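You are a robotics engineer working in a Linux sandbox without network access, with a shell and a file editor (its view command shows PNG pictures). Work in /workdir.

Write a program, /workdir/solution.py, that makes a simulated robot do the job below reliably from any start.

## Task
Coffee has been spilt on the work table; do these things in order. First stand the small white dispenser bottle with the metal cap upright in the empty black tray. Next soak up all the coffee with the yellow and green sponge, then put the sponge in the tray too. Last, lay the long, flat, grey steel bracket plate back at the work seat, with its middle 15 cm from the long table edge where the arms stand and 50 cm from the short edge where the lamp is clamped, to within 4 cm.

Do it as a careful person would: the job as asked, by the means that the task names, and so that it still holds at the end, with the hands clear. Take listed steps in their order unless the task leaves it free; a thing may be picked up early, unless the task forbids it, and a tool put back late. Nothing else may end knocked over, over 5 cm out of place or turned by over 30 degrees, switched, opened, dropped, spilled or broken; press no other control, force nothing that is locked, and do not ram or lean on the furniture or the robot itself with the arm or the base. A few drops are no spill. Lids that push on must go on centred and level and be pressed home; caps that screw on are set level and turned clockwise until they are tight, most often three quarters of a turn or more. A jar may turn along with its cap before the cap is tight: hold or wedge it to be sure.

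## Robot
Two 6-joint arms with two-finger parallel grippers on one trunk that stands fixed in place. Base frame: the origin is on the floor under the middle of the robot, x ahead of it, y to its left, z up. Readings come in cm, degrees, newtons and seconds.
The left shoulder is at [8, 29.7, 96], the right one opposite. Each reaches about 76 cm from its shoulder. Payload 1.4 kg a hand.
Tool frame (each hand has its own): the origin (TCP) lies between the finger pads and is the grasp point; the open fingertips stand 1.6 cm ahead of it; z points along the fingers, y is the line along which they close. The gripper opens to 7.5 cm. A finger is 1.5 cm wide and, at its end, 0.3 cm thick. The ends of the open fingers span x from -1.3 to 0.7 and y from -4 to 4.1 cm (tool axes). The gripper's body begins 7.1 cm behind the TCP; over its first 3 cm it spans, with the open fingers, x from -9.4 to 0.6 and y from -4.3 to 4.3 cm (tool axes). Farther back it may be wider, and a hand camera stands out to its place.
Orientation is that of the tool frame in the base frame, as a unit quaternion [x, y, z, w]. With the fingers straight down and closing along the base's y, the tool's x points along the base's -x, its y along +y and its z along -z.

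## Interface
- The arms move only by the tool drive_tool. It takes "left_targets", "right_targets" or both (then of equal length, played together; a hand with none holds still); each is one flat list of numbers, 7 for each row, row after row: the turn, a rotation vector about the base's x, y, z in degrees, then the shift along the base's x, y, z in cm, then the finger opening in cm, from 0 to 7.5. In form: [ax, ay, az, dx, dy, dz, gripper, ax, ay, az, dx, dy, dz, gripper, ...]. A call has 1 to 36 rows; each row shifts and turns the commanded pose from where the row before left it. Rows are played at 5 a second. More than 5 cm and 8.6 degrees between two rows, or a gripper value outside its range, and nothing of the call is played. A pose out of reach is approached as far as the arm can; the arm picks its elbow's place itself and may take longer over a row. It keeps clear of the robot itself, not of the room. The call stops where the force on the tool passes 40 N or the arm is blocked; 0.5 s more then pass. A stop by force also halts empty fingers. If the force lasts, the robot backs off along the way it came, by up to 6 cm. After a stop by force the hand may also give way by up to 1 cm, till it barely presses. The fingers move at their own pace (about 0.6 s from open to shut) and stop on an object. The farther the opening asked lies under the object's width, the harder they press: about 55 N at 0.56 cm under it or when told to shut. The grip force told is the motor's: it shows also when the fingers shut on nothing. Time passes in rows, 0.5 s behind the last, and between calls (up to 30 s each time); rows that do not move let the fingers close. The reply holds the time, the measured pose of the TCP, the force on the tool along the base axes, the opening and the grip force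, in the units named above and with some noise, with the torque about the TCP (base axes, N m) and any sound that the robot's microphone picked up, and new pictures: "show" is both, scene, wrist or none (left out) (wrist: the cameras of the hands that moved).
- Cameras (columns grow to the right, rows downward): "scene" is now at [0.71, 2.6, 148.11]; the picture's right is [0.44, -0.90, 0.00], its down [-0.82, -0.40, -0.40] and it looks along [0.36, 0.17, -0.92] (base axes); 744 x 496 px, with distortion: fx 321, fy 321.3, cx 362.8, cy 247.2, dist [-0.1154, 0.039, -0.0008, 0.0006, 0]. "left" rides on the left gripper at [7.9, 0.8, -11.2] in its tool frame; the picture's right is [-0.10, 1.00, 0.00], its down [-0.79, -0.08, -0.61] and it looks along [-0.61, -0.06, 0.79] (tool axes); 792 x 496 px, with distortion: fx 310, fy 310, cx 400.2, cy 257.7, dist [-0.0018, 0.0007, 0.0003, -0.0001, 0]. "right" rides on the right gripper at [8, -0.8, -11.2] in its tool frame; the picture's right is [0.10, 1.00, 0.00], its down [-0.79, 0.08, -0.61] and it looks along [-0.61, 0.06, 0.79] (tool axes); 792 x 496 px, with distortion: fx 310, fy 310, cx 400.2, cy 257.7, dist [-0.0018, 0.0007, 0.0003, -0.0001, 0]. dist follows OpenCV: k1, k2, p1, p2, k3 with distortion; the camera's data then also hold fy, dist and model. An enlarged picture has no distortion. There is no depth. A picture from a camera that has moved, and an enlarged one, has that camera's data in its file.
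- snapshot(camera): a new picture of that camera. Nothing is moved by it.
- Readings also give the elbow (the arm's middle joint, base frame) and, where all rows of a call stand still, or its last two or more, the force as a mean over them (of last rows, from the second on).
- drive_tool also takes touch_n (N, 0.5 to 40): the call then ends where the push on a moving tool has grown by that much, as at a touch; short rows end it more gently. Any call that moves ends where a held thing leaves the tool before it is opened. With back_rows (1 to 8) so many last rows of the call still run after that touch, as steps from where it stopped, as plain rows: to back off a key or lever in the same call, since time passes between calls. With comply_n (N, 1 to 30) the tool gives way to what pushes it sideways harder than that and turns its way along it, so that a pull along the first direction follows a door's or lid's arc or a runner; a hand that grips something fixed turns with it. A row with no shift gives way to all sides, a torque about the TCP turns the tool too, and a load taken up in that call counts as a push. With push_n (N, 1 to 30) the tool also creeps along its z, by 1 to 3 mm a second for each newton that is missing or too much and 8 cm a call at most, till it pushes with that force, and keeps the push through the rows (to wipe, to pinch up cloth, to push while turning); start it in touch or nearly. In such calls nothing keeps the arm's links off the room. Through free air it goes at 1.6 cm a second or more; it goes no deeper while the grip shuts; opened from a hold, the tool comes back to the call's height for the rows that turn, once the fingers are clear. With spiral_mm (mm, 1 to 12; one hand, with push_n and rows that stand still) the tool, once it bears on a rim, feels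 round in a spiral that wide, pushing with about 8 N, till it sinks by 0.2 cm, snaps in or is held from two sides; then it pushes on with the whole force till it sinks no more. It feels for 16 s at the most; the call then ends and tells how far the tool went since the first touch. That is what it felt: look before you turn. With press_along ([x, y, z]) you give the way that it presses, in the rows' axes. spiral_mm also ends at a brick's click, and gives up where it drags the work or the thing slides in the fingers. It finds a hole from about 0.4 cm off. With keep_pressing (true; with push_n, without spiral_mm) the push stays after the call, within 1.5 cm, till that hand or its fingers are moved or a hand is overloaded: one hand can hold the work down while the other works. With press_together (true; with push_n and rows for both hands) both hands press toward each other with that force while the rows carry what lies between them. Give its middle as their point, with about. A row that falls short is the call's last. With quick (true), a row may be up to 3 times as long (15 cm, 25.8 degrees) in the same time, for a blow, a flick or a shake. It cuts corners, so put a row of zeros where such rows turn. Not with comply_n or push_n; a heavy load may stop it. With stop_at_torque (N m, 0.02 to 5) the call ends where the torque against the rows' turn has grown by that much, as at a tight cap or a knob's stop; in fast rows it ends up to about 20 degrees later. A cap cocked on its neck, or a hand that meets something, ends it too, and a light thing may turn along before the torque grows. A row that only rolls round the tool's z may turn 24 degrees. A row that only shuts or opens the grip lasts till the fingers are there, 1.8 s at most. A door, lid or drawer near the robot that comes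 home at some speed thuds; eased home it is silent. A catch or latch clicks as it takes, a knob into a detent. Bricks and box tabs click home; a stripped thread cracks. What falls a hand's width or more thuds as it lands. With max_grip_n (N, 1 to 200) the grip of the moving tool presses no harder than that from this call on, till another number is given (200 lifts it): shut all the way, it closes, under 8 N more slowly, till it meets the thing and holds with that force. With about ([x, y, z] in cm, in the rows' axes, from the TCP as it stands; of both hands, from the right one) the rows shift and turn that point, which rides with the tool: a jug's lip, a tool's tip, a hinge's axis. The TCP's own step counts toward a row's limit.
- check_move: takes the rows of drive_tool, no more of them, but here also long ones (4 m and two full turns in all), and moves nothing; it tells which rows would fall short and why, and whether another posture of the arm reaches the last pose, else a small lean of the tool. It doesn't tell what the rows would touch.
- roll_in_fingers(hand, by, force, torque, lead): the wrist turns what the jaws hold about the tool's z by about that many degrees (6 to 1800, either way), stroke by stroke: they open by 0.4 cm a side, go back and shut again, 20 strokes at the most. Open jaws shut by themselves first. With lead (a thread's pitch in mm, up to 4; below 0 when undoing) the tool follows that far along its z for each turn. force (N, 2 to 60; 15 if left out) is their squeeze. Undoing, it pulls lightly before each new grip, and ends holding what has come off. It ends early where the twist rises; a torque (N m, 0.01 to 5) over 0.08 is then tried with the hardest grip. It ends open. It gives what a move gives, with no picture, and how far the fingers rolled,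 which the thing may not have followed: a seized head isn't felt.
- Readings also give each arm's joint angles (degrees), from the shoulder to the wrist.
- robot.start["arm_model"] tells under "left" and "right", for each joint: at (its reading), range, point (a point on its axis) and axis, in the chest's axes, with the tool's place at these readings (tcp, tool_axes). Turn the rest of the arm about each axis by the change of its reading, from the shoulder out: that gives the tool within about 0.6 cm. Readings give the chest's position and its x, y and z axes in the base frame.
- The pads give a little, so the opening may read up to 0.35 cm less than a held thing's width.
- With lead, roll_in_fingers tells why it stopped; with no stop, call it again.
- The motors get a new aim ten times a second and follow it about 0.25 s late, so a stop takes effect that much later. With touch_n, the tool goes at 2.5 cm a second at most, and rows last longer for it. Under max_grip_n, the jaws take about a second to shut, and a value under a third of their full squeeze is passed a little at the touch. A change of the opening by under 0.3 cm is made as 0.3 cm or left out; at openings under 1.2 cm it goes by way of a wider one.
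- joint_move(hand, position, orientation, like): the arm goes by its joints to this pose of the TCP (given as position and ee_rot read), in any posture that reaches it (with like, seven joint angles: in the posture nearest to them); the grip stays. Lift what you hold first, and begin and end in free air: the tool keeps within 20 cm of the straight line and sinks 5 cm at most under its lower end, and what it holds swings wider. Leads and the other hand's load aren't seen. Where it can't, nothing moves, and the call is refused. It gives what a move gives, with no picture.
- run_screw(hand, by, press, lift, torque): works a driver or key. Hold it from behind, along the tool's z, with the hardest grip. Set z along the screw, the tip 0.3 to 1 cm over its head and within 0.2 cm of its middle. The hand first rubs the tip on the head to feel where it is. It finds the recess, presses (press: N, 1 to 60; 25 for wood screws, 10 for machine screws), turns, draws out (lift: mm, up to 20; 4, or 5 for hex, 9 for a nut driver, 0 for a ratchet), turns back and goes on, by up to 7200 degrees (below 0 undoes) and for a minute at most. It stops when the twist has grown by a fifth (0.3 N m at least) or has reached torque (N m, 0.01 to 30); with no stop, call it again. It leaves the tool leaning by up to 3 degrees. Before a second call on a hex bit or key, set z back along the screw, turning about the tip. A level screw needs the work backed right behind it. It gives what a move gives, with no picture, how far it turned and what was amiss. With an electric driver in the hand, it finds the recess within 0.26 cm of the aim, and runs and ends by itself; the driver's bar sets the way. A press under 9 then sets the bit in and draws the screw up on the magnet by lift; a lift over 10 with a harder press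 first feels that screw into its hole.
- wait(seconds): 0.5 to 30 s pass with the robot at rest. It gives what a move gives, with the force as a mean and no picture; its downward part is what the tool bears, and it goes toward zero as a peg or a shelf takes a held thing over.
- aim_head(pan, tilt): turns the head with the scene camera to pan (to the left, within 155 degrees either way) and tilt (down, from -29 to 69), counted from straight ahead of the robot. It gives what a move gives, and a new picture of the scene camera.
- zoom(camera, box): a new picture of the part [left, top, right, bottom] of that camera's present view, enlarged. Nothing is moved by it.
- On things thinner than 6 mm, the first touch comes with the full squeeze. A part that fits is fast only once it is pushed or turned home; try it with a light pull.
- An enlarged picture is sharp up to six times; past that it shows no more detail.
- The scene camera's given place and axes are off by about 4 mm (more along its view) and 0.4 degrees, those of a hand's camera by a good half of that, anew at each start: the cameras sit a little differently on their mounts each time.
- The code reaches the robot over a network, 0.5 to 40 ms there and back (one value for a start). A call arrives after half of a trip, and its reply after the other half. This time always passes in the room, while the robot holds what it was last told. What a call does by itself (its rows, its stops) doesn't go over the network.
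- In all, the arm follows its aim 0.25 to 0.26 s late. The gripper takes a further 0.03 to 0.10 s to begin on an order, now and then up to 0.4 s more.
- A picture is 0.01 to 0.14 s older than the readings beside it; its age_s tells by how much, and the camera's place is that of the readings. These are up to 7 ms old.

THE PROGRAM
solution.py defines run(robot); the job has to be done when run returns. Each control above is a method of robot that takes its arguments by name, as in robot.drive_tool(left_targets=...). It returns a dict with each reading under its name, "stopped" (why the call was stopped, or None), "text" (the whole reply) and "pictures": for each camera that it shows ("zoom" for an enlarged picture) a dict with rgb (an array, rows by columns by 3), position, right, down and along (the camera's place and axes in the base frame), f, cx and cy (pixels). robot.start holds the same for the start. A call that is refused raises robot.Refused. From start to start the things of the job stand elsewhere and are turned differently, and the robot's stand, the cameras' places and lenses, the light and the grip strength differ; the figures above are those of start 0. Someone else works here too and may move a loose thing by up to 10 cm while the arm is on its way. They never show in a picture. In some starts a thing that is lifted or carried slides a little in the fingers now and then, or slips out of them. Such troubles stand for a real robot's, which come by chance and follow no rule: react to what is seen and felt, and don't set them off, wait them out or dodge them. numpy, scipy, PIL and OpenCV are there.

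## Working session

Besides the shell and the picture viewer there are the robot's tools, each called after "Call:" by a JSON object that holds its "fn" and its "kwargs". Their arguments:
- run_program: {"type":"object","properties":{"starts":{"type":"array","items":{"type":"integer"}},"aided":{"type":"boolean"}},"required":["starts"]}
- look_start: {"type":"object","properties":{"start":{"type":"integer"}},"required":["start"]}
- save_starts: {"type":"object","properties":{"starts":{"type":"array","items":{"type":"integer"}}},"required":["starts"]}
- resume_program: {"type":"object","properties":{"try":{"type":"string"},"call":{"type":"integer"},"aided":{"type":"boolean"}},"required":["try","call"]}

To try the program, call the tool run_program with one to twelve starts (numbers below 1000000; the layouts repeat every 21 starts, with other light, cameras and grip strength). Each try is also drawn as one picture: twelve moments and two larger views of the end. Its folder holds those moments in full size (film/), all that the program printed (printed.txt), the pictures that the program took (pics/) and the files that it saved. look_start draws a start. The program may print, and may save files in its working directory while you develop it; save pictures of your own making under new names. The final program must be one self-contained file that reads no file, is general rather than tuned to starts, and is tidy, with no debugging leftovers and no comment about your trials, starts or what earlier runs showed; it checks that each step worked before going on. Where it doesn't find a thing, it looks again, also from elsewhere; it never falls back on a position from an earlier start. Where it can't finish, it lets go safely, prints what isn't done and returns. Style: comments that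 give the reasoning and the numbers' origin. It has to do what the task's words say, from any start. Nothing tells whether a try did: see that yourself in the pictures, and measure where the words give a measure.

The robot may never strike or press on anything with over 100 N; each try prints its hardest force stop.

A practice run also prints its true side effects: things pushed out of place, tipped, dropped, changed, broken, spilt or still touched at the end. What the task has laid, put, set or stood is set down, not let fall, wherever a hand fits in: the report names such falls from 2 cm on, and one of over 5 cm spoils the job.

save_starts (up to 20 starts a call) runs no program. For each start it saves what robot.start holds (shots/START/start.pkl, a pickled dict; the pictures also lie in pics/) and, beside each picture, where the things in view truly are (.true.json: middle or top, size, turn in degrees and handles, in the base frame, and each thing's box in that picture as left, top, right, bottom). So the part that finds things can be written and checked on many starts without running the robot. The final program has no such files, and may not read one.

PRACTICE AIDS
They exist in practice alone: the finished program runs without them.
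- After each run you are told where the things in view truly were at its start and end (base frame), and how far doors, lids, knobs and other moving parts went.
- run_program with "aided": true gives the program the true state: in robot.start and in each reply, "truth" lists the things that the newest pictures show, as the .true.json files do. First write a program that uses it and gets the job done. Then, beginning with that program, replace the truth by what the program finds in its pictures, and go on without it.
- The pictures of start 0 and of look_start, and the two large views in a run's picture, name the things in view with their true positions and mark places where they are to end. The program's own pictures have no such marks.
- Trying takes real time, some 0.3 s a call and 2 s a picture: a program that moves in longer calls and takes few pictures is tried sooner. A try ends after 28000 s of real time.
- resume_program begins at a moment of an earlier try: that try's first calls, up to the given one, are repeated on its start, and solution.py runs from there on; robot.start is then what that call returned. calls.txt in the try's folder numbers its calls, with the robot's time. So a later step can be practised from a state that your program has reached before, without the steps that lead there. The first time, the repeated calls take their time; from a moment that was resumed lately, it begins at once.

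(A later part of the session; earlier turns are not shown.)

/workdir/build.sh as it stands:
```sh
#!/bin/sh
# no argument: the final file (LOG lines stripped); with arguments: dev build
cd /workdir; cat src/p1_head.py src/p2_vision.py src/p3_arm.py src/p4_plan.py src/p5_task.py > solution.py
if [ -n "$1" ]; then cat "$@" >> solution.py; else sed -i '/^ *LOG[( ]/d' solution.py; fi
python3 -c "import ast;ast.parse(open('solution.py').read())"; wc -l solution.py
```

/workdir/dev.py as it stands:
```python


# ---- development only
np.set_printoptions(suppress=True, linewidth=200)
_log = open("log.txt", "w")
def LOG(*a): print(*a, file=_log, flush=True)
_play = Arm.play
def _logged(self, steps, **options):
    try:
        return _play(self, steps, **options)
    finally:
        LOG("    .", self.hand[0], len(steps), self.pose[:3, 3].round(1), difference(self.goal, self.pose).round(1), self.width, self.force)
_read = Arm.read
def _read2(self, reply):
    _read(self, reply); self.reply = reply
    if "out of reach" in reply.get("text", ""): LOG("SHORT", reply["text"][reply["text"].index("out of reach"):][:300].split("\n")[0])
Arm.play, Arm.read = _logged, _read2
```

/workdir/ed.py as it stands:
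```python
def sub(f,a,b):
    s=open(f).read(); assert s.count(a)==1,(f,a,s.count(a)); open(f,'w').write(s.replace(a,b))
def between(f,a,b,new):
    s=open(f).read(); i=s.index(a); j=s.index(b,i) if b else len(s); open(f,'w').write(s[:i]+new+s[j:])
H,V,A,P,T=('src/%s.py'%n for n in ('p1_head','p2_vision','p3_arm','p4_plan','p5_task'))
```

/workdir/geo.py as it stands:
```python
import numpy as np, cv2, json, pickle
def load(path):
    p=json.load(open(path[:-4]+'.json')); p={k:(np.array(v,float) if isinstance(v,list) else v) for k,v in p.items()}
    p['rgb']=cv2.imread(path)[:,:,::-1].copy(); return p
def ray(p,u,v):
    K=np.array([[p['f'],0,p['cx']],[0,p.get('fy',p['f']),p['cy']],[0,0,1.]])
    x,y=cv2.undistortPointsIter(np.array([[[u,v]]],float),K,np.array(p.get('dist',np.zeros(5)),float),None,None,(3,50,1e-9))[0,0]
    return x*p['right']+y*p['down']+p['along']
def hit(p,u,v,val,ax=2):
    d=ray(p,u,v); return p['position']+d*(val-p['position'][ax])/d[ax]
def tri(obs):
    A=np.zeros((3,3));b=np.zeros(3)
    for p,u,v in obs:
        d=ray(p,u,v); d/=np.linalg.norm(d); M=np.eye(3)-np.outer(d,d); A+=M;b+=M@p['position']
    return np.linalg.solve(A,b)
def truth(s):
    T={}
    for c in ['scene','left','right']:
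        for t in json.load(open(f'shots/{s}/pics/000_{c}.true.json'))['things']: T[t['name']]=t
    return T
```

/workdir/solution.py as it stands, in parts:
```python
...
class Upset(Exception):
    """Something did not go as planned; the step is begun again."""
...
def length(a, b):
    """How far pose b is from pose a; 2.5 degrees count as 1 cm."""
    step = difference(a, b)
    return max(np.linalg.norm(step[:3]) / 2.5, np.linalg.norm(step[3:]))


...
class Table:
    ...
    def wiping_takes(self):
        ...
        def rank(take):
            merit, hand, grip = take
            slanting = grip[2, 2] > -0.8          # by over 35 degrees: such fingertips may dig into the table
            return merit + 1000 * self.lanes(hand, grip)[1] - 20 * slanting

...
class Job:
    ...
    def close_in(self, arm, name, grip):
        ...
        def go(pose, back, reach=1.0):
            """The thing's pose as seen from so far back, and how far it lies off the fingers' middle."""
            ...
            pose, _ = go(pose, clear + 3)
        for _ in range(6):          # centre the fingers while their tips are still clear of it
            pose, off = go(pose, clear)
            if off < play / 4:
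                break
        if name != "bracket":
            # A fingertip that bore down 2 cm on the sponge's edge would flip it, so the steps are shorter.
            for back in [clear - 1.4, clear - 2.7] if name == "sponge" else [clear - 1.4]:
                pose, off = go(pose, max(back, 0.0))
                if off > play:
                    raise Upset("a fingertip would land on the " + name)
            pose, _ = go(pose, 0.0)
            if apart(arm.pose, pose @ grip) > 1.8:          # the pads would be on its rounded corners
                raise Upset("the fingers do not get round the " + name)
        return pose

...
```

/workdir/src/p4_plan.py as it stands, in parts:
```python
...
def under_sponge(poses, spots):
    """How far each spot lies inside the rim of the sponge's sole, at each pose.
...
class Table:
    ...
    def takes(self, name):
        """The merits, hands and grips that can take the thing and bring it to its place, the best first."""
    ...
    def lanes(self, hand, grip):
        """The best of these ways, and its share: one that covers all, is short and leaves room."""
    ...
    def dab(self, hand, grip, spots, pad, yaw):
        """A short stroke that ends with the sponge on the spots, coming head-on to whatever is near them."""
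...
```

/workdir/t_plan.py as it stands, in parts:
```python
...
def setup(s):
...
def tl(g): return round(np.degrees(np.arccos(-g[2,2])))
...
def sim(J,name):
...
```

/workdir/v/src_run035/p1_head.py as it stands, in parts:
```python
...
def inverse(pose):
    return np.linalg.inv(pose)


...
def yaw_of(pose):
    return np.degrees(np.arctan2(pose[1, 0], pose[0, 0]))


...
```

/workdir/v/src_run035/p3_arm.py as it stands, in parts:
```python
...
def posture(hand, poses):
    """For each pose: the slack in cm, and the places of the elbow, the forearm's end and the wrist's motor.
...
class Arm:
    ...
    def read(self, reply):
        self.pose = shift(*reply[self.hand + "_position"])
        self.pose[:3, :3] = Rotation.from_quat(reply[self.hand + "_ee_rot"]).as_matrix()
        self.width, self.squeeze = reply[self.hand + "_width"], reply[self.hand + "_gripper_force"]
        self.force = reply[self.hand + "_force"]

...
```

```bash
cd /workdir; sed -n '95,200p' runs/035_start364/log.txt | cut -c1-120; ls runs/035_start364/pics | sed -n '1,200p' | tr '\n' ' ' | cut -c1-2500
```

```text
found bracket [36.9 -6.7 74.9] -57
  fit sponge scene 0.93
found sponge [39.  17.7 75. ] 109
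  fit tray scene 0.9
found tray [54.5 -5.2 74.3] 97
  fit bottle scene 0.27
  fit bottle scene 0.87
found bottle [50.2 -1.5 75.3] 11
found bracket [36.9 -6.7 74.9] -57
take sponge right 35
    . r 4 [ 24.8 -39.9  95.4] [ 2.3  3.3  0.6 -1.7 -0.8  0.4] 7.49 [-2.9, 1.7, -1.5]
    . r 1 [ 24.8 -39.9  95.4] [ 2.3  3.2  0.7 -1.7 -0.8  0.4] 7.49 [-2.1, 0.7, -1.3]
    . r 22 [39.7 12.1 85.8] [-3.6 -2.7 -0.8 -1.1 -0.8  1.1] 7.49 [4.5, 4.1, 1.4]
    . r 1 [39.7 12.  85.8] [-3.6 -2.7 -0.8 -1.1 -0.8  1. ] 7.49 [-0.2, -0.6, 0.8]
    . r 3 [40.3 12.8 84.8] [-0.2 -0.2  0.6 -0.4  0.   0. ] 7.49 [-7.6, -5.1, -0.3]
  fit sponge right 0.91
  sight -0.15 [-0.9 -0.5 -1.8 -0.2  2.   0.6]
  off 9.0 -0.89
    . r 4 [39.8 16.1 84. ] [ 0.6  0.3  0.7 -0.1  0.2  0.1] 7.49 [4.3, 4.7, 0.8]
  fit sponge right 0.92
  sight -0.18 [ 0.2  0.   0.2 -0.3  0.2  0.1]
  off 7.1 0.11
    . r 4 [39.  17.8 81.6] [ 0.7  0.4  0.7 -0.1  0.1  0.1] 7.49 [6.6, 4.9, 0.9]
    . r 1 [39.1 17.7 81.3] [-0.3 -0.   0.  -0.   0.  -0.2] 7.49 [6.9, 6.0, -0.7]
    . r 1 [39.  17.4 80.5] [-0.8  0.6  0.1 -0.2 -0.3 -1. ] 7.49 [8.2, 8.8, -1.3]
    . r 2 [39.4 17.9 82.6] [ 0.7 -0.6  0.1  0.3  0.2  1.1] 7.49 [-4.7, -5.6, -0.2]
    . r 2 [38.7 17.2 80.1] [-1.4  1.1 -0.4 -0.5 -0.5 -1.4] 7.49 [-0.3, -1.3, -2.3]
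    . r 3 [39.4 18.  82.5] [ 0.6 -0.8 -0.1  0.3  0.3  0.9] 7.49 [-1.1, -2.1, -0.4]
    . r 2 [39.1 17.6 81. ] [-0.2  0.1  0.1 -0.  -0.1 -0.5] 7.49 [-0.7, -1.1, -0.6]
  fit sponge right 0.92
  sight -0.17 [ 0.7 -0.1 -0.2  0.  -0.1  0. ]
  off 4.1 -0.05
    . r 2 [38.9 18.  80. ] [-0.5 -0.   0.2 -0.  -0.2 -0.4] 7.49 [-2.6, -3.7, -0.4]
    . r 1 [39.2 18.5 80.8] [ 0.6 -0.4 -0.   0.2  0.2  0.4] 7.49 [3.4, 3.9, -0.1]
    . r 1 [38.6 18.3 79.8] [-0.2  0.6  0.3 -0.3  0.  -0.6] 7.49 [6.9, 6.9, 0.0]
    . r 2 [38.8 18.3 80.4] [ 0.1  0.4 -0.1 -0.2  0.1  0.1] 7.49 [-3.7, -3.4, -0.6]
  fit sponge right 0.73
  sight -0.19 [ 1.2 -3.9 -1.8 -0.5  0.6  0.1]
  off 2.7 0.34
    . r 2 [37.9 19.3 79.6] [-0.1  0.7  0.1 -0.  -0.1  0.2] 7.49 [7.2, 7.9, 0.2]
    . r 1 [38.  19.6 79.3] [ 0.2 -0.1 -0.4  0.1  0.1 -0.1] 7.49 [4.2, 4.0, -0.5]
  fit sponge right 0.3
  sight -0.32 False
UPSET the sponge is no longer where it was
    . r 3 [38.1 18.1 81.4] [ 0.1 -0.4 -0.3 -0.2  0.3 -0.4] 7.49 [1.5, 2.9, -1.6]
    . r 22 [ 26.4 -38.8  95.2] [-0.9  0.5  0.6 -0.1  0.3  0.2] 7.49 [-3.9, 2.5, -2.2]
    . r 1 [ 26.4 -38.8  95.3] [-0.9  0.4  0.7 -0.1  0.3  0.3] 7.49 [-2.2, 0.7, -2.5]
    . r 4 [ 19.7 -46.   95.3] [-0.9  0.9  0.2  0.2  0.1  0.3] 7.49 [3.5, -2.1, 1.4]
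  fit sponge scene 0.99
found sponge [40.8 16.3 75. ] 67
  fit tray scene 0.9
found tray [54.5 -5.2 74.4] 97
  fit bottle scene 0.27
  fit bottle scene 0.87
found bottle [50.3 -1.5 75.3] 11
found bracket [36.9 -6.7 74.9] -57
take sponge right 35
    . r 4 [ 26.5 -38.8  95.3] [-0.9  0.5  0.4 -0.   0.3  0.3] 7.49 [-2.9, 0.4, -1.8]
    . r 1 [ 26.5 -38.8  95.3] [-0.9  0.5  0.4 -0.   0.3  0.3] 7.49 [-3.3, 0.3, -1.4]
    . r 18 [38.9 11.6 85.5] [ 0.1 -1.7 -1.3  0.1  0.   0.7] 7.49 [-5.8, -7.0, -0.8]
    . r 1 [38.9 11.6 85.5] [ 0.1 -1.7 -1.3  0.1  0.   0.7] 7.49 [-3.3, -4.2, 0.8]
    . r 2 [38.7 11.7 84.8] [-0.1 -0.1  0.5 -0.1  0.2 -0. ] 7.49 [0.1, 0.3, -0.5]
  fit sponge right 0.94
  sight -0.14 [ 0.8  0.4 -1.9 -0.3  2.   1. ]
  off 9.0 0.85
    . r 4 [38.7 14.6 84.2] [ 0.3  0.3  1.  -0.1  0.1 -0. ] 7.49 [-6.8, -9.4, 0.8]
  fit sponge right 0.93
  sight -0.11 [-0.2  0.1 -0.1 -0.4  0.1 -0.1]
  off 7.1 0.11
    . r 4 [39.  16.  81.5] [-0.3  0.7  1.1 -0.2 -0.2 -0.1] 7.49 [-4.0, -5.5, 0.2]
    . r 1 [39.2 16.3 81.8] [-0.1 -0.  -0.4  0.1  0.1  0.1] 7.49 [-4.6, -7.0, 0.3]
  fit sponge right 0.88
  sight -0.15 [ 0.8 -0.1 -0.3 -0.1 -0.  -0. ]
  off 4.1 0.08
    . r 2 [39.6 17.1 80.9] [ 0.5 -0.4 -0.5  0.2  0.3  0.4] 7.49 [0.2, -0.8, 1.5]
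    . r 1 [39.4 16.8 80.3] [ 0.  -0.2 -0.1 -0.   0.  -0.2] 7.49 [-4.1, -6.1, 1.1]
    . r 1 [39.4 16.8 80.3] [ 0.1 -0.2 -0.2 -0.  -0.  -0.2] 7.49 [-1.9, -2.5, -0.2]
    . r 1 [39.4 16.8 80.6] [-0.1  0.3 -0.  -0.   0.   0.1] 7.49 [-1.5, -3.0, -0.1]
  fit sponge right 0.81
  sight -0.11 [ 0.2 -0.1  0.1 -0.   0.   0. ]
  off 2.7 -0.02
    . r 2 [39.7 17.4 79.6] [-0.3  0.2  0.   0.  -0.1  0.2] 7.49 [-5.9, -9.4, 2.5]
    . r 1 [39.8 17.6 79.5] [-0.2  0.1 -0.1  0.1  0.1  0. ] 7.49 [-7.2, -10.7, 1.1]
  fit sponge right 0.88
  sight -0.14 [-0.9  0.5 -0.1  0.   0.2 -0. ]
  off 1.4 0.08
    . r 2 [40.1 18.8 78.5] [ 0.5 -0.   0.3  0.   0.3  0.2] 7.49 [1.2, 0.8, 1.3]
    . r 1 [40.1 18.6 78.3] [ 0.   0.1  0.3 -0.   0.1  0. ] 7.49 [-4.1, -6.1, 2.7]
  fit sponge right 0.86
  sight None [-0.5  0.2  0.4  0.  -0.1  0. ]
  off 0.0 -0.12
  at [-0.5   0.08  0.08  0.04 -0.19 -0.01]
    . r 3 [40.1 18.8 78.5] [0.  0.1 0.3 0.  0.2 0.2] 4.1 [-3.6, -4.3, 1.8]
  bias [-0.  0.]
    . r 7 [39.8 18.1 80.7] [-1.6  1.3  0.3 -0.3 -0.4 -2. ] 4.1 [-1.2, -2.4, -2.2]
    . r 3 [40.  18.4 82.6] [-0.3  0.3 -0.1 -0.  -0.1 -0.1] 4.1 [-4.1, -4.6, -1.4]
lanes 24 0.995 135
    . r 3 [39.2 18.1 83.1] [ 0.1 -0.2 -0.4  0.1  0.3  0.4] 4.1 [4.9, 6.5, -0.4]
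    . r 3 [38.1 17.4 82.8] [ 0.2 -0.1 -0.7 -0.2  0.3  0.1] 4.1 [0.6, 1.6, 0.4]
    . r 3 [37.4 16.7 82.8] [ 0.5  0.1 -0.6  0.   0.3  0.1] 4.1 [0.9, 2.2, -1.4]
    . r 3 [36.4 16.  82.7] [ 0.3  0.2 -0.6 -0.   0.3 -0. ] 4.1 [1.9, 2.3, -1.3]
    . r 3 [35.5 15.2 82.8] [ 0.6  0.  -0.7 -0.   0.3  0.1] 4.1 [4.6, 7.5, -0.8]
    . r 3 [34.5 14.6 83.1] [ 0.6  0.2 -0.3 -0.1  0.3  0.4] 4.1 [-3.1, -3.1, -0.6]
    . r 3 [33.6 13.9 83.3] [ 1.  -0.1 -0.3 -0.1  0.4  0.6] 4.1 [-4.2, -4.7, -0.3]
    . r 3 [32.8 13.1 83.2] [ 1.1 -0.  -0.6  0.1  0.3  0.5] 4.1 [-5.9, -4.7, 0.1]
    . r 3 [32.  12.3 82.8] [ 0.9 -0.2 -0.8  0.1  0.2  0.1] 4.1 [-5.3, -4.9, -0.2]
000_left.json 000_left.png 000_right.json 000_right.png 000_scene.json 000_scene.png 005_scene.json 005_scene.png 008_scene.json 008_scene.png 009_zoom.json 009_zoom.png 010_zoom.json 010_zoom.png 011_zoom.json 011_zoom.png 012_zoom.json 012_zoom.png 013_zoom.json 013_zoom.png 014_zoom.json 014_zoom.png 020_zoom.json 020_zoom.png 024_zoom.json 024_zoom.png 027_zoom.json 027_zoom.png 029_zoom.json 029_zoom.png 034_zoom.json 034_zoom.png 049_zoom.json 049_zoom.png 050_zoom.json 050_zoom.png 081_zoom.json 081_zoom.png 082_zoom.json 082_zoom.png 083_zoom.json 083_zoom.png 084_zoom.json 084_zoom.png 086_zoom.json 086_zoom.png 087_zoom.json 087_zoom.png 088_zoom.json 088_zoom.png 089_zoom.json 089_zoom.png 090_zoom.json 090_zoom.png 091_zoom.json 091_zoom.png 092_zoom.json 092_zoom.png 100_zoom.json 100_zoom.png 102_zoom.json 102_zoom.png 111_zoom.json 111_zoom.png 117_zoom.json 117_zoom.png 120_zoom.json 120_zoom.png 126_zoom.json 126_zoom.png 127_zoom.json 127_zoom.png 128_zoom.json 128_zoom.png 129_zoom.json 129_zoom.png 130_zoom.json 130_zoom.png 137_zoom.json 137_zoom.png 140_zoom.json 140_zoom.png 143_zoom.json 143_zoom.png 148_zoom.json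 148_zoom.png 151_zoom.json 151_zoom.png 155_zoom.json 155_zoom.png 391_zoom.json 391_zoom.png 403_zoom.json 403_zoom.png 432_zoom.json 432_zoom.png 433_zoom.json 433_zoom.png 434_zoom.json 434_zoom.png 435_zoom.json 435_zoom.png 436_zoom.json 436_zoom.png 438_zoom.json 438_zoom.png 439_zoom.json 439_zoom.png 440_zoom.json 440_zoom.png 441_zoom.json 441_zoom.png 442_zoom.json 442_zoom.png 448_zoom.json 448_zoom.png 450_zoom.json 450_zoom.png 456_zoom.json 456_zoom.png 467_zoom.json 467_zoom.png 473_zoom.json 473_zoom.png 497_zoom.json 497_zoom.png 498_zoom.json 498_zoom.png 499_zoom.json 499_zoom.png 500_zoom.json 500_zoom.png 501_zoom.json 501_zoom.png 502_zoom.json 502_zoom.png 503_zoom.json 503_zoom.png 504_zoom.json 504_zoom.png 505_zoom.json 505_zoom.png 506_zoom.json 506_zoom.png 
```

```bash
cd /workdir; python3 - <<'EOF'
import cv2,numpy as np
d='runs/035_start364/pics/'
ims=[cv2.resize(cv2.imread(d+f'{n}_zoom.png'),(528,331)) for n in ('102','111','117','120','148','151')]
cv2.imwrite('v/a.png',np.vstack([np.hstack(ims[:3]),np.hstack(ims[3:])]))
EOF
sed -n '100,122p' runs/035_start364/calls.txt | cut -c1-200
```

```text
100 113.2 s drive_tool
101 113.2 s zoom
102 114.4 s drive_tool
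103 115.1 s drive_tool
104 115.1 s zoom
105 116.5 s drive_tool
106 121.6 s drive_tool
107 122.3 s drive_tool
108 123.6 s drive_tool
109 123.6 s zoom
110 123.8 s zoom
111 124.7 s zoom
112 125.0 s zoom
113 125.6 s zoom
114 150.7 s drive_tool
115 151.5 s drive_tool
116 155.6 s drive_tool
117 156.3 s drive_tool
118 157.2 s drive_tool
119 157.2 s zoom
120 158.8 s drive_tool
121 158.8 s zoom
122 160.4 s drive_tool
```

View /workdir/v/a.png

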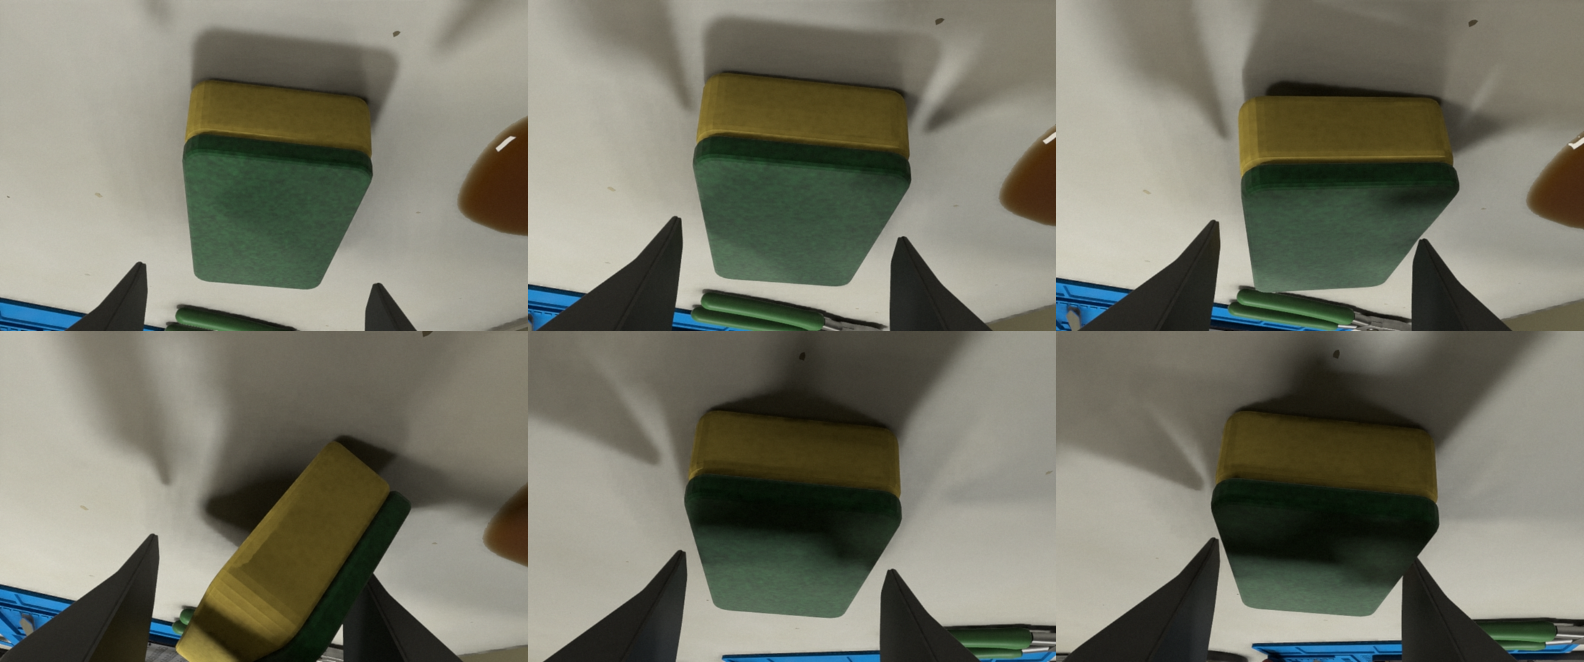

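```bash
cd /workdir; cat > t_touch.py <<'EOF'
import glob,re,numpy as np
np.set_printoptions(suppress=True,precision=2,linewidth=200)
num=lambda s:np.array([float(x) for x in re.findall(r'-?\d+\.?\d*',s)])
rows=[];osc=[];nset=0
for f in sorted(glob.glob('runs/0[23]*/log.txt')):
    name=None; L=open(f).read().split('\n'); prev=None
    for i,l in enumerate(L):
        if l.startswith('take'): name=l.split()[1]; tilt=int(l.split()[3]); steps=[]
        if l.startswith('  sight') and name and '[' in l and L[i+1].startswith('  off'):
            d=num(l[l.index('['):]); back,off=num(L[i+1]); fit=num(L[i-1])[-1] if L[i-1].startswith('  fit') else -1
            if steps and back<min(s for s in steps)-0.5 and len(steps)>1: k=len(set(steps))
            steps.append(back)
            rows.append((name,f[5:17],tilt,back,len(set(steps)),np.linalg.norm(d[:3]),np.linalg.norm(d[3:]),off,fit))
        if l.startswith('  at') or l.startswith('UPSET'): name=None
        m=re.match(r'    \. (\w) (\d+) \[(.*?)\] \[(.*?)\]',l)
        if m:
            p,e=num(m[3]),num(m[4]); g=p-e[3:]
            if prev is not None and prev[0]==m[1] and np.abs(g-prev[1]).max()<0.16 and name:
                nset+=1
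                if np.linalg.norm(e[3:])>max(0.6,np.linalg.norm(prev[2][3:])): osc.append((f[5:17],name,m[1],p,prev[2][3:],e[3:]))
            prev=(m[1],g,e)
for n in ('sponge','bottle'):
    R=[r for r in rows if r[0]==n and r[4]>=(4 if n=='sponge' else 3) and r[3]<5]
    a=np.array([r[5:] for r in R]); print(n,len(R),'rot',np.percentile(a[:,0],[50,90,97,99]),'shift',np.percentile(a[:,1],[50,90,97,99]))
    for r in R:
        if r[5]>2 or r[6]>0.75: print('  ',r[1:5],np.array(r[5:]))
print(nset,len(osc))
for o in osc: print(*o)
EOF
python3 t_touch.py | cut -c1-130 | head -150
```

```text
sponge 183 rot [0.24 0.76 2.39 3.59] shift [0.1  0.22 0.46 0.85]
   ('022_start171', 0, np.float64(0.0), 5) [0.75 0.81 0.09 0.67]
   ('027_start221', 45, np.float64(0.0), 5) [ 3.5   0.32 -0.1   0.94]
   ('027_start225', 0, np.float64(0.0), 5) [ 4.    0.4  -0.33  0.76]
   ('029_start259', 40, np.float64(0.0), 5) [ 3.24  1.04 -0.27  0.76]
   ('029_start267', 0, np.float64(0.0), 5) [ 2.24  0.22 -0.06  0.79]
   ('034_start280', 40, np.float64(0.0), 5) [ 3.49  1.3  -0.59  0.92]
   ('034_start280', 40, np.float64(0.0), 5) [2.52 0.24 0.18 0.9 ]
   ('035_start364', 35, np.float64(2.7), 4) [4.46 0.79 0.34 0.73]
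bottle 125 rot [0.99 3.23 3.95 5.43] shift [0.22 0.42 0.51 0.54]
   ('020_start149', 45, np.float64(4.6), 3) [2.26 0.22 0.15 0.85]
   ('020_start160', 40, np.float64(0.0), 4) [3.83 0.1  0.03 0.83]
   ('021_start152', 30, np.float64(0.0), 4) [ 2.02  0.28 -0.35  0.78]
   ('021_start157', 45, np.float64(4.6), 3) [ 2.7   0.1  -0.03  0.82]
   ('022_start168', 50, np.float64(4.4), 3) [5.42 0.2  0.05 0.67]
   ('022_start180', 55, np.float64(4.2), 3) [ 5.43  0.52 -0.47  0.73]
   ('022_start180', 55, np.float64(0.0), 4) [3.49 0.2  0.05 0.67]
   ('022_start182', 55, np.float64(4.2), 3) [ 2.72  0.42 -0.34  0.77]
   ('022_start182', 55, np.float64(0.0), 4) [2.26 0.42 0.01 0.63]
   ('022_start188', 60, np.float64(4.1), 3) [2.07 0.2  0.22 0.73]
   ('022_start188', 60, np.float64(0.0), 4) [ 4.28  0.57 -0.02  0.62]
   ('023_start191', 45, np.float64(0.0), 4) [2.77 0.14 0.09 0.81]
   ('023_start193', 45, np.float64(0.0), 4) [2.54 0.22 0.19 0.8 ]
   ('023_start197', 40, np.float64(0.0), 4) [3.72 0.55 0.46 0.82]
   ('023_start200', 45, np.float64(0.0), 4) [3.1  0.24 0.15 0.74]
   ('023_start202', 40, np.float64(0.0), 4) [3.7  0.14 0.05 0.81]
   ('023_start205', 40, np.float64(0.0), 4) [2.24 0.46 0.29 0.85]
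   ('025_start190', 45, np.float64(0.0), 4) [2.12 0.28 0.14 0.83]
   ('025_start193', 45, np.float64(4.6), 3) [ 2.16  0.1  -0.01  0.82]
   ('025_start200', 50, np.float64(4.4), 3) [2.01 0.22 0.27 0.79]
   ('025_start200', 50, np.float64(0.0), 4) [ 3.64  0.51 -0.51  0.8 ]
   ('027_start223', 40, np.float64(0.0), 4) [2.26 0.42 0.1  0.81]
   ('027_start226', 35, np.float64(0.0), 4) [2.53 0.3  0.38 0.8 ]
   ('027_start229', 55, np.float64(4.2), 3) [3.8  0.42 0.09 0.78]
   ('027_start229', 55, np.float64(0.0), 4) [ 2.77  0.14 -0.04  0.7 ]
   ('028_start240', 50, np.float64(0.0), 4) [2.61 0.22 0.08 0.75]
   ('029_start255', 30, np.float64(0.0), 4) [3.32 0.24 0.08 0.8 ]
   ('029_start267', 40, np.float64(0.0), 4) [2.8  0.32 0.06 0.72]
   ('030_start276', 30, np.float64(0.0), 4) [ 3.42  0.32 -0.11  0.77]
   ('035_start327', 35, np.float64(0.0), 4) [ 6.2   0.51 -0.15  0.48]
   ('035_start328', 40, np.float64(0.0), 4) [2.12 0.   0.01 0.85]
   ('035_start332', 45, np.float64(0.0), 4) [ 2.57  0.17 -0.08  0.81]
   ('035_start341', 40, np.float64(0.0), 4) [ 3.52  0.24 -0.26  0.68]
1665 56
020_start149 bracket r [ 29.9 -38.8  93.1] [0.3 0.1 0.5] [0.3 0.1 0.6]
020_start160 sponge l [53.  30.6 87. ] [ 0.2 -0.3  1.8] [ 0.1 -0.4  1.8]
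020_start160 bracket l [ 30.6 -12.   86.8] [ 0.3 -0.2  1.3] [ 0.3 -0.3  1.3]
020_start160 bracket l [ 30.8 -11.5  79.8] [-0.  -0.6  0.4] [-0.1  0.3 -0.8]
020_start160 bracket l [ 30.8 -11.6  79.8] [-0.1  0.3 -0.8] [-0.1  0.2 -0.9]
021_start152 sponge l [50.9 19.  85.4] [-0.3 -0.2  0.6] [-0.3 -0.3  0.6]
021_start155 bracket l [29.6 -8.8 86.3] [ 0.2 -0.   0.7] [ 0.2 -0.1  0.7]
021_start157 sponge l [45.1 32.2 87.9] [-2.2  0.7  1.9] [-2.2  0.7  2. ]
021_start157 bracket l [ 33.1 -11.8  85.8] [ 0.3 -0.3  1.3] [ 0.4 -0.3  1.3]
022_start173 bracket l [ 25.4 -13.5  77.4] [ 0.  -0.3  0.3] [-0.3  0.3 -0.7]
022_start175 bracket r [37.5 -6.5 87.4] [ 0.2 -0.   1.9] [0.3 0.  1.9]
022_start182 bottle r [ 57.7 -21.1  83.9] [ 0.1  0.  -0. ] [ 0.5 -0.2  0.5]
022_start188 bottle l [ 61.1 -15.6  80.2] [ 0.2 -0.2  0.4] [-0.3  0.3 -1.6]
022_start188 bracket l [36.4 -6.8 86.5] [-0.6  0.6  1.2] [-0.6  0.5  1.3]
023_start205 bottle r [ 36.9 -13.8  85. ] [-0.1  0.3  0.2] [0.5 0.2 0.3]
024_start190 sponge l [56.2 38.3 76.6] [-0.2  0.  -0.5] [-0.4 -0.  -0.5]
024_start200 sponge l [60.6 36.1 79.4] [ 0.3 -0.1  0.4] [-0.1 -0.1 -0.7]
024_start200 sponge l [60.5 36.1 79.3] [-0.1 -0.1 -0.7] [-0.2 -0.1 -0.8]
025_start193 bottle l [54.4  4.4 82.1] [ 0.1 -0.  -0.4] [-0.1 -0.  -0.7]
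027_start212 bracket r [ 28.2 -39.2  93. ] [-1.1 -0.5  0.4] [-1.1 -0.5  0.5]
027_start212 bracket r [ 30.3 -17.3  86.1] [-0.6 -0.5  0.9] [-0.7 -0.5  0.9]
027_start214 bracket l [32.2 -5.6 85.3] [-0.9  0.4  0. ] [-1.   0.4  0.1]
027_start221 bracket r [42.2 -9.1 85.8] [-1.2 -1.   1.2] [-1.2 -1.   1.3]
027_start227 bottle l [ 47.6 -10.3  84.2] [ 0.  -0.2 -0.3] [-0.1  0.2 -0.7]
027_start227 bottle l [ 48.6 -10.2  83.2] [-0.  -0.  -0.3] [-0.1  0.2 -0.7]
027_start227 sponge l [40.4 33.  89.2] [-0.3  0.6  2.8] [-0.4  0.6  2.9]
027_start230 sponge l [49.9 15.4 86.5] [-1.5  0.8  0. ] [-1.5  0.8  0.1]
028_start240 bracket l [27.3 -1.8 80.1] [-0.1  0.1 -0.6] [-0.3  0.3 -0.6]
028_start248 bracket l [28.3  0.6 85.3] [-0.4  0.4 -0.3] [-0.5  0.3 -0.3]
029_start259 bottle r [ 46.6 -23.8  86.4] [0.2 0.4 0.1] [-0.1 -0.1 -0.6]
029_start268 bracket r [ 26.7 -23.9  86. ] [-0.8 -0.6  0.8] [-0.9 -0.6  0.8]
030_start280 sponge r [39.8 12.6 85.8] [-0.6 -0.6  1. ] [-0.7 -0.5  1. ]
033_start255 sponge l [43.4 28.1 78.7] [-0.2  0.1 -0.5] [-0.4 -0.  -0.5]
033_start320 sponge l [53.4 23.4 80.1] [-0.2  0.  -0.5] [-0.3 -0.1 -0.7]
033_start322 sponge r [39.3 17.3 81.1] [-0.3  0.  -0.1] [ 0.1  0.1 -0.6]
034_start280 sponge r [39.1 16.3 80.4] [0.1 0.3 0.1] [-0.1 -0.1 -0.9]
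034_start280 sponge r [39.3 17.6 81.3] [ 0.1 -0.1  0.8] [0.3 0.3 0.8]
034_start280 sponge r [31.8  0.2 84.1] [-0.4 -1.1 -0. ] [-0.4 -1.1 -0.1]
034_start322 sponge r [39.1 11.7 85.3] [-1.9 -1.   0.9] [-1.9 -1.   1. ]
034_start322 sponge r [38.6 17.8 80. ] [0.1 0.3 0.1] [-0.2 -0.2 -0.8]
034_start322 sponge r [38.3 19.8 77.9] [ 0.1 -0.  -0.5] [ 0.1 -0.1 -0.6]
035_start328 sponge l [56.9 32.5 77.5] [-0.2 -0.  -0.3] [-0.1  0.  -0.7]
035_start330 sponge l [36.8 35.4 85.7] [-0.3  0.  -0.5] [-0.4 -0.  -0.6]
035_start331 bracket r [ 26.5 -39.8  89. ] [-0.5 -0.8  1. ] [-0.5 -0.8  1.1]
035_start333 sponge l [40.6 36.1 86.6] [0.  0.1 0.6] [0.1 0.1 0.6]
035_start335 bottle l [62.  -6.6 83.6] [ 0.3 -0.5  0.1] [-0.1 -0.  -0.7]
035_start335 bottle l [61.9 -6.5 83.5] [-0.1 -0.  -0.7] [-0.2  0.1 -0.9]
035_start335 bottle l [63.2 -7.  83. ] [-0.1 -0.  -0.5] [-0.1  0.1 -0.7]
035_start335 bottle l [63.  -7.  82.9] [-0.1  0.1 -0.7] [-0.2  0.1 -0.8]
035_start341 sponge l [53.3 23.3 79.4] [ 0.2 -0.2  0.1] [-0.5 -0.1 -1.1]
035_start341 sponge l [53.5 23.7 77.1] [ 0.2  0.3 -0. ] [-0.4  0.1 -0.7]
035_start341 sponge l [53.5 23.6 77.2] [ 0.3 -0.   0.3] [-0.4  0.  -0.6]
035_start364 sponge r [39.  17.4 80.5] [-0.   0.  -0.2] [-0.2 -0.3 -1. ]
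035_start364 sponge r [39.4 17.9 82.6] [-0.2 -0.3 -1. ] [0.3 0.2 1.1]
035_start364 sponge r [38.7 17.2 80.1] [0.3 0.2 1.1] [-0.5 -0.5 -1.4]
035_start364 sponge r [38.6 18.3 79.8] [0.2 0.2 0.4] [-0.3  0.  -0.6]
```

```bash
cd /workdir; cat t_wt2.py; cat > t_wt3.py <<'EOF'
from t_plan import *
import multiprocessing as mp
np.set_printoptions(suppress=True,precision=2,linewidth=200)
def one(s):
    J=setup(s); B=J.table; out=f'{s} near {B.near:.1f} sponge {B.things["sponge"][:2,3]} {yaw_of(B.things["sponge"]):.0f}\n'
    sim(J,'bottle')
    for merit,hand,g in B.takes('sponge'):
        way,share=B.lanes(hand,g)
        if way is None: continue
        ins=under_sponge(np.array(way)@inverse(g),B.wet).max(0); bad=B.wet[ins<1.2]; worst=[]
        while len(bad):
            near=np.linalg.norm(bad-bad[0],axis=1)<4; w=B.dab(hand,g,bad[near],0.0,yaw_of(way[0]@inverse(g)))
            worst.append(under_sponge((w[-1]@inverse(g))[None],bad[near]).min() if w else -9); bad=bad[~near]
        out+=f'   {hand} tilt {tl(g)} merit {merit:.1f} share {share:.3f} rank {merit+1000*share-20*(g[2,2]>-0.8)-1000:.1f} slack {posture(hand,(B.things["sponge"]@g)[None])[0][0]:.1f} lanes-min {ins.min():.1f} dabs {np.array(worst)}\n'
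    return out
if __name__=='__main__':
    with mp.Pool(4) as p:
        for o in p.imap(one,[int(a) for a in sys.argv[1:]]): print(o,end='',flush=True)
EOF
nproc; python3 t_wt3.py 7 3 5 16
```

```text
import os; os.environ['OMP_NUM_THREADS']=os.environ['OPENBLAS_NUM_THREADS']='1'
from t_plan import *
import multiprocessing as mp
def one(s):
    J=setup(s); B=J.table; B.things['bottle']=max(B.destinations('bottle'),key=lambda e:e[1])[0]; o=f'{s}: '
    for m,h,g in B.takes('sponge'):
        p=B.things['sponge']@g; sl=posture(h,np.array([p,lifted(p),p@shift(z=-HOVER)]))[0].min()
        o+=f'{h[0]}{tl(g)} m{m:.0f} s{sl:.1f} c{B.lanes(h,g)[1]:.3f}|'
    return o
if __name__=='__main__':
    with mp.Pool() as P:
        for o in P.imap(one,range(21)): print(o)
2
7 near 14.0 sponge [38.8 18.5] -70
   left tilt 35 merit 10.4 share 0.948 rank -41.8 slack 15.0 lanes-min -0.1 dabs [0.52 1.2  1.43]
   left tilt 30 merit 10.2 share 0.944 rank -45.4 slack 16.0 lanes-min -0.1 dabs [0.32 1.2  1.43]
   left tilt 40 merit 9.7 share 0.948 rank -62.5 slack 14.1 lanes-min -0.1 dabs [0.52 1.2  1.43]
   left tilt 45 merit 6.8 share 0.913 rank -100.2 slack 13.3 lanes-min -1.0 dabs [0.78 2.15 1.09 1.14]
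   left tilt 20 merit 6.0 share 0.857 rank -136.6 slack 18.1 lanes-min -0.8 dabs [-0.36  0.87  2.09  1.2   1.43]
   right tilt 40 merit 0.8 share 0.981 rank -38.6 slack 1.8 lanes-min 0.6 dabs [0.74 0.95 2.08]
   left tilt 0 merit -8.7 share 0.981 rank -28.0 slack 15.5 lanes-min 0.6 dabs [0.74 1.21 2.08]
   left tilt 10 merit -9.1 share 0.883 rank -126.5 slack 18.3 lanes-min -0.8 dabs [-0.25  0.99  1.21  1.12  1.36]
3 near 14.0 sponge [44.  28.2] 32
   left tilt 20 merit 10.7 share 0.884 rank -105.2 slack 18.4 lanes-min -1.0 dabs [-0.41  0.89  1.75]
   left tilt 30 merit 10.5 share 0.948 rank -41.7 slack 17.3 lanes-min -0.1 dabs [0.17 1.82 2.26]
   left tilt 35 merit 10.3 share 0.956 rank -33.5 slack 15.8 lanes-min 0.0 dabs [0.35 1.57]
   left tilt 10 merit 10.3 share 0.935 rank -54.9 slack 15.0 lanes-min -0.4 dabs [-0.18  1.34  2.38]
   left tilt 40 merit 9.4 share 0.961 rank -49.1 slack 14.4 lanes-min 0.1 dabs [0.37 1.57]
   left tilt 0 merit 9.0 share 1.000 rank 9.0 slack 11.5 lanes-min 1.5 dabs []
   left tilt 45 merit 7.2 share 0.966 rank -46.3 slack 13.2 lanes-min 0.2 dabs [0.27 1.39]
5 near 14.0 sponge [54.  23.7] 52
   left tilt 30 merit 11.3 share 0.965 rank -23.3 slack 8.8 lanes-min -0.1 dabs [0.17 2.06]
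   left tilt 35 merit 11.1 share 0.981 rank -7.4 slack 9.7 lanes-min 0.3 dabs [0.77 1.95]
   left tilt 20 merit 10.6 share 0.900 rank -89.2 slack 6.9 lanes-min -0.8 dabs [-0.36  0.87  1.74]
   left tilt 40 merit 10.1 share 0.986 rank -24.3 slack 10.5 lanes-min 0.5 dabs [0.78 1.95]
   left tilt 10 merit 8.6 share 0.935 rank -56.6 slack 4.8 lanes-min -0.4 dabs [-0.18  1.34  2.38]
   left tilt 45 merit 7.1 share 0.967 rank -45.9 slack 11.3 lanes-min 0.2 dabs [0.2  2.08]
   left tilt 0 merit 2.2 share 1.000 rank 2.2 slack 0.8 lanes-min 1.5 dabs []
   left tilt 0 merit 1.0 share 1.000 rank 1.0 slack 2.6 lanes-min 1.5 dabs []
16 near 14.0 sponge [33.8 30.9] 23
   left tilt 20 merit 10.4 share 0.900 rank -89.4 slack 11.1 lanes-min -0.8 dabs [-0.36  0.87  1.74]
   left tilt 30 merit 8.0 share 0.965 rank -26.6 slack 8.0 lanes-min -0.1 dabs [0.17 2.06]
   left tilt 0 merit 7.7 share 1.000 rank 7.7 slack 17.8 lanes-min 1.5 dabs []
   left tilt 10 merit 6.7 share 0.935 rank -58.5 slack 14.4 lanes-min -0.4 dabs [-0.18  1.34  2.38]
   left tilt 35 merit 4.8 share 0.981 rank -13.7 slack 6.5 lanes-min 0.3 dabs [0.77 1.95]
```

```bash
cd /workdir; python3 - <<'EOF'
from ed import *
sub(T,'''                pose, off = go(pose, max(back, 0.0))
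                if off > play:
                    raise Upset("a fingertip would land on the " + name)
''','''                before, (pose, off) = pose, go(pose, max(back, 0.0))
                if off > play or name == "sponge" and length(before, pose) > 1:          # it begins to tip
                    raise Upset("a fingertip would land on the " + name)
''')
sub(P,'''            slanting = grip[2, 2] > -0.8          # by over 35 degrees: such fingertips may dig into the table
''','''            # Slanting by over 35 degrees, fingertips may dig into the table. Near full stretch the hand
            # sways, and from 25 degrees on they may catch the sponge's edge.
            stretched = posture(hand, (self.things["sponge"] @ grip)[None])[0][0] < 4
            slanting = -grip[2, 2] < (0.9 if stretched else 0.8)
''')
EOF
./build.sh; python3 lint.py; awk 'length>110' solution.py; ./build.sh dev.py
```

```text
1544 solution.py
undefined set()
1581 solution.py
```

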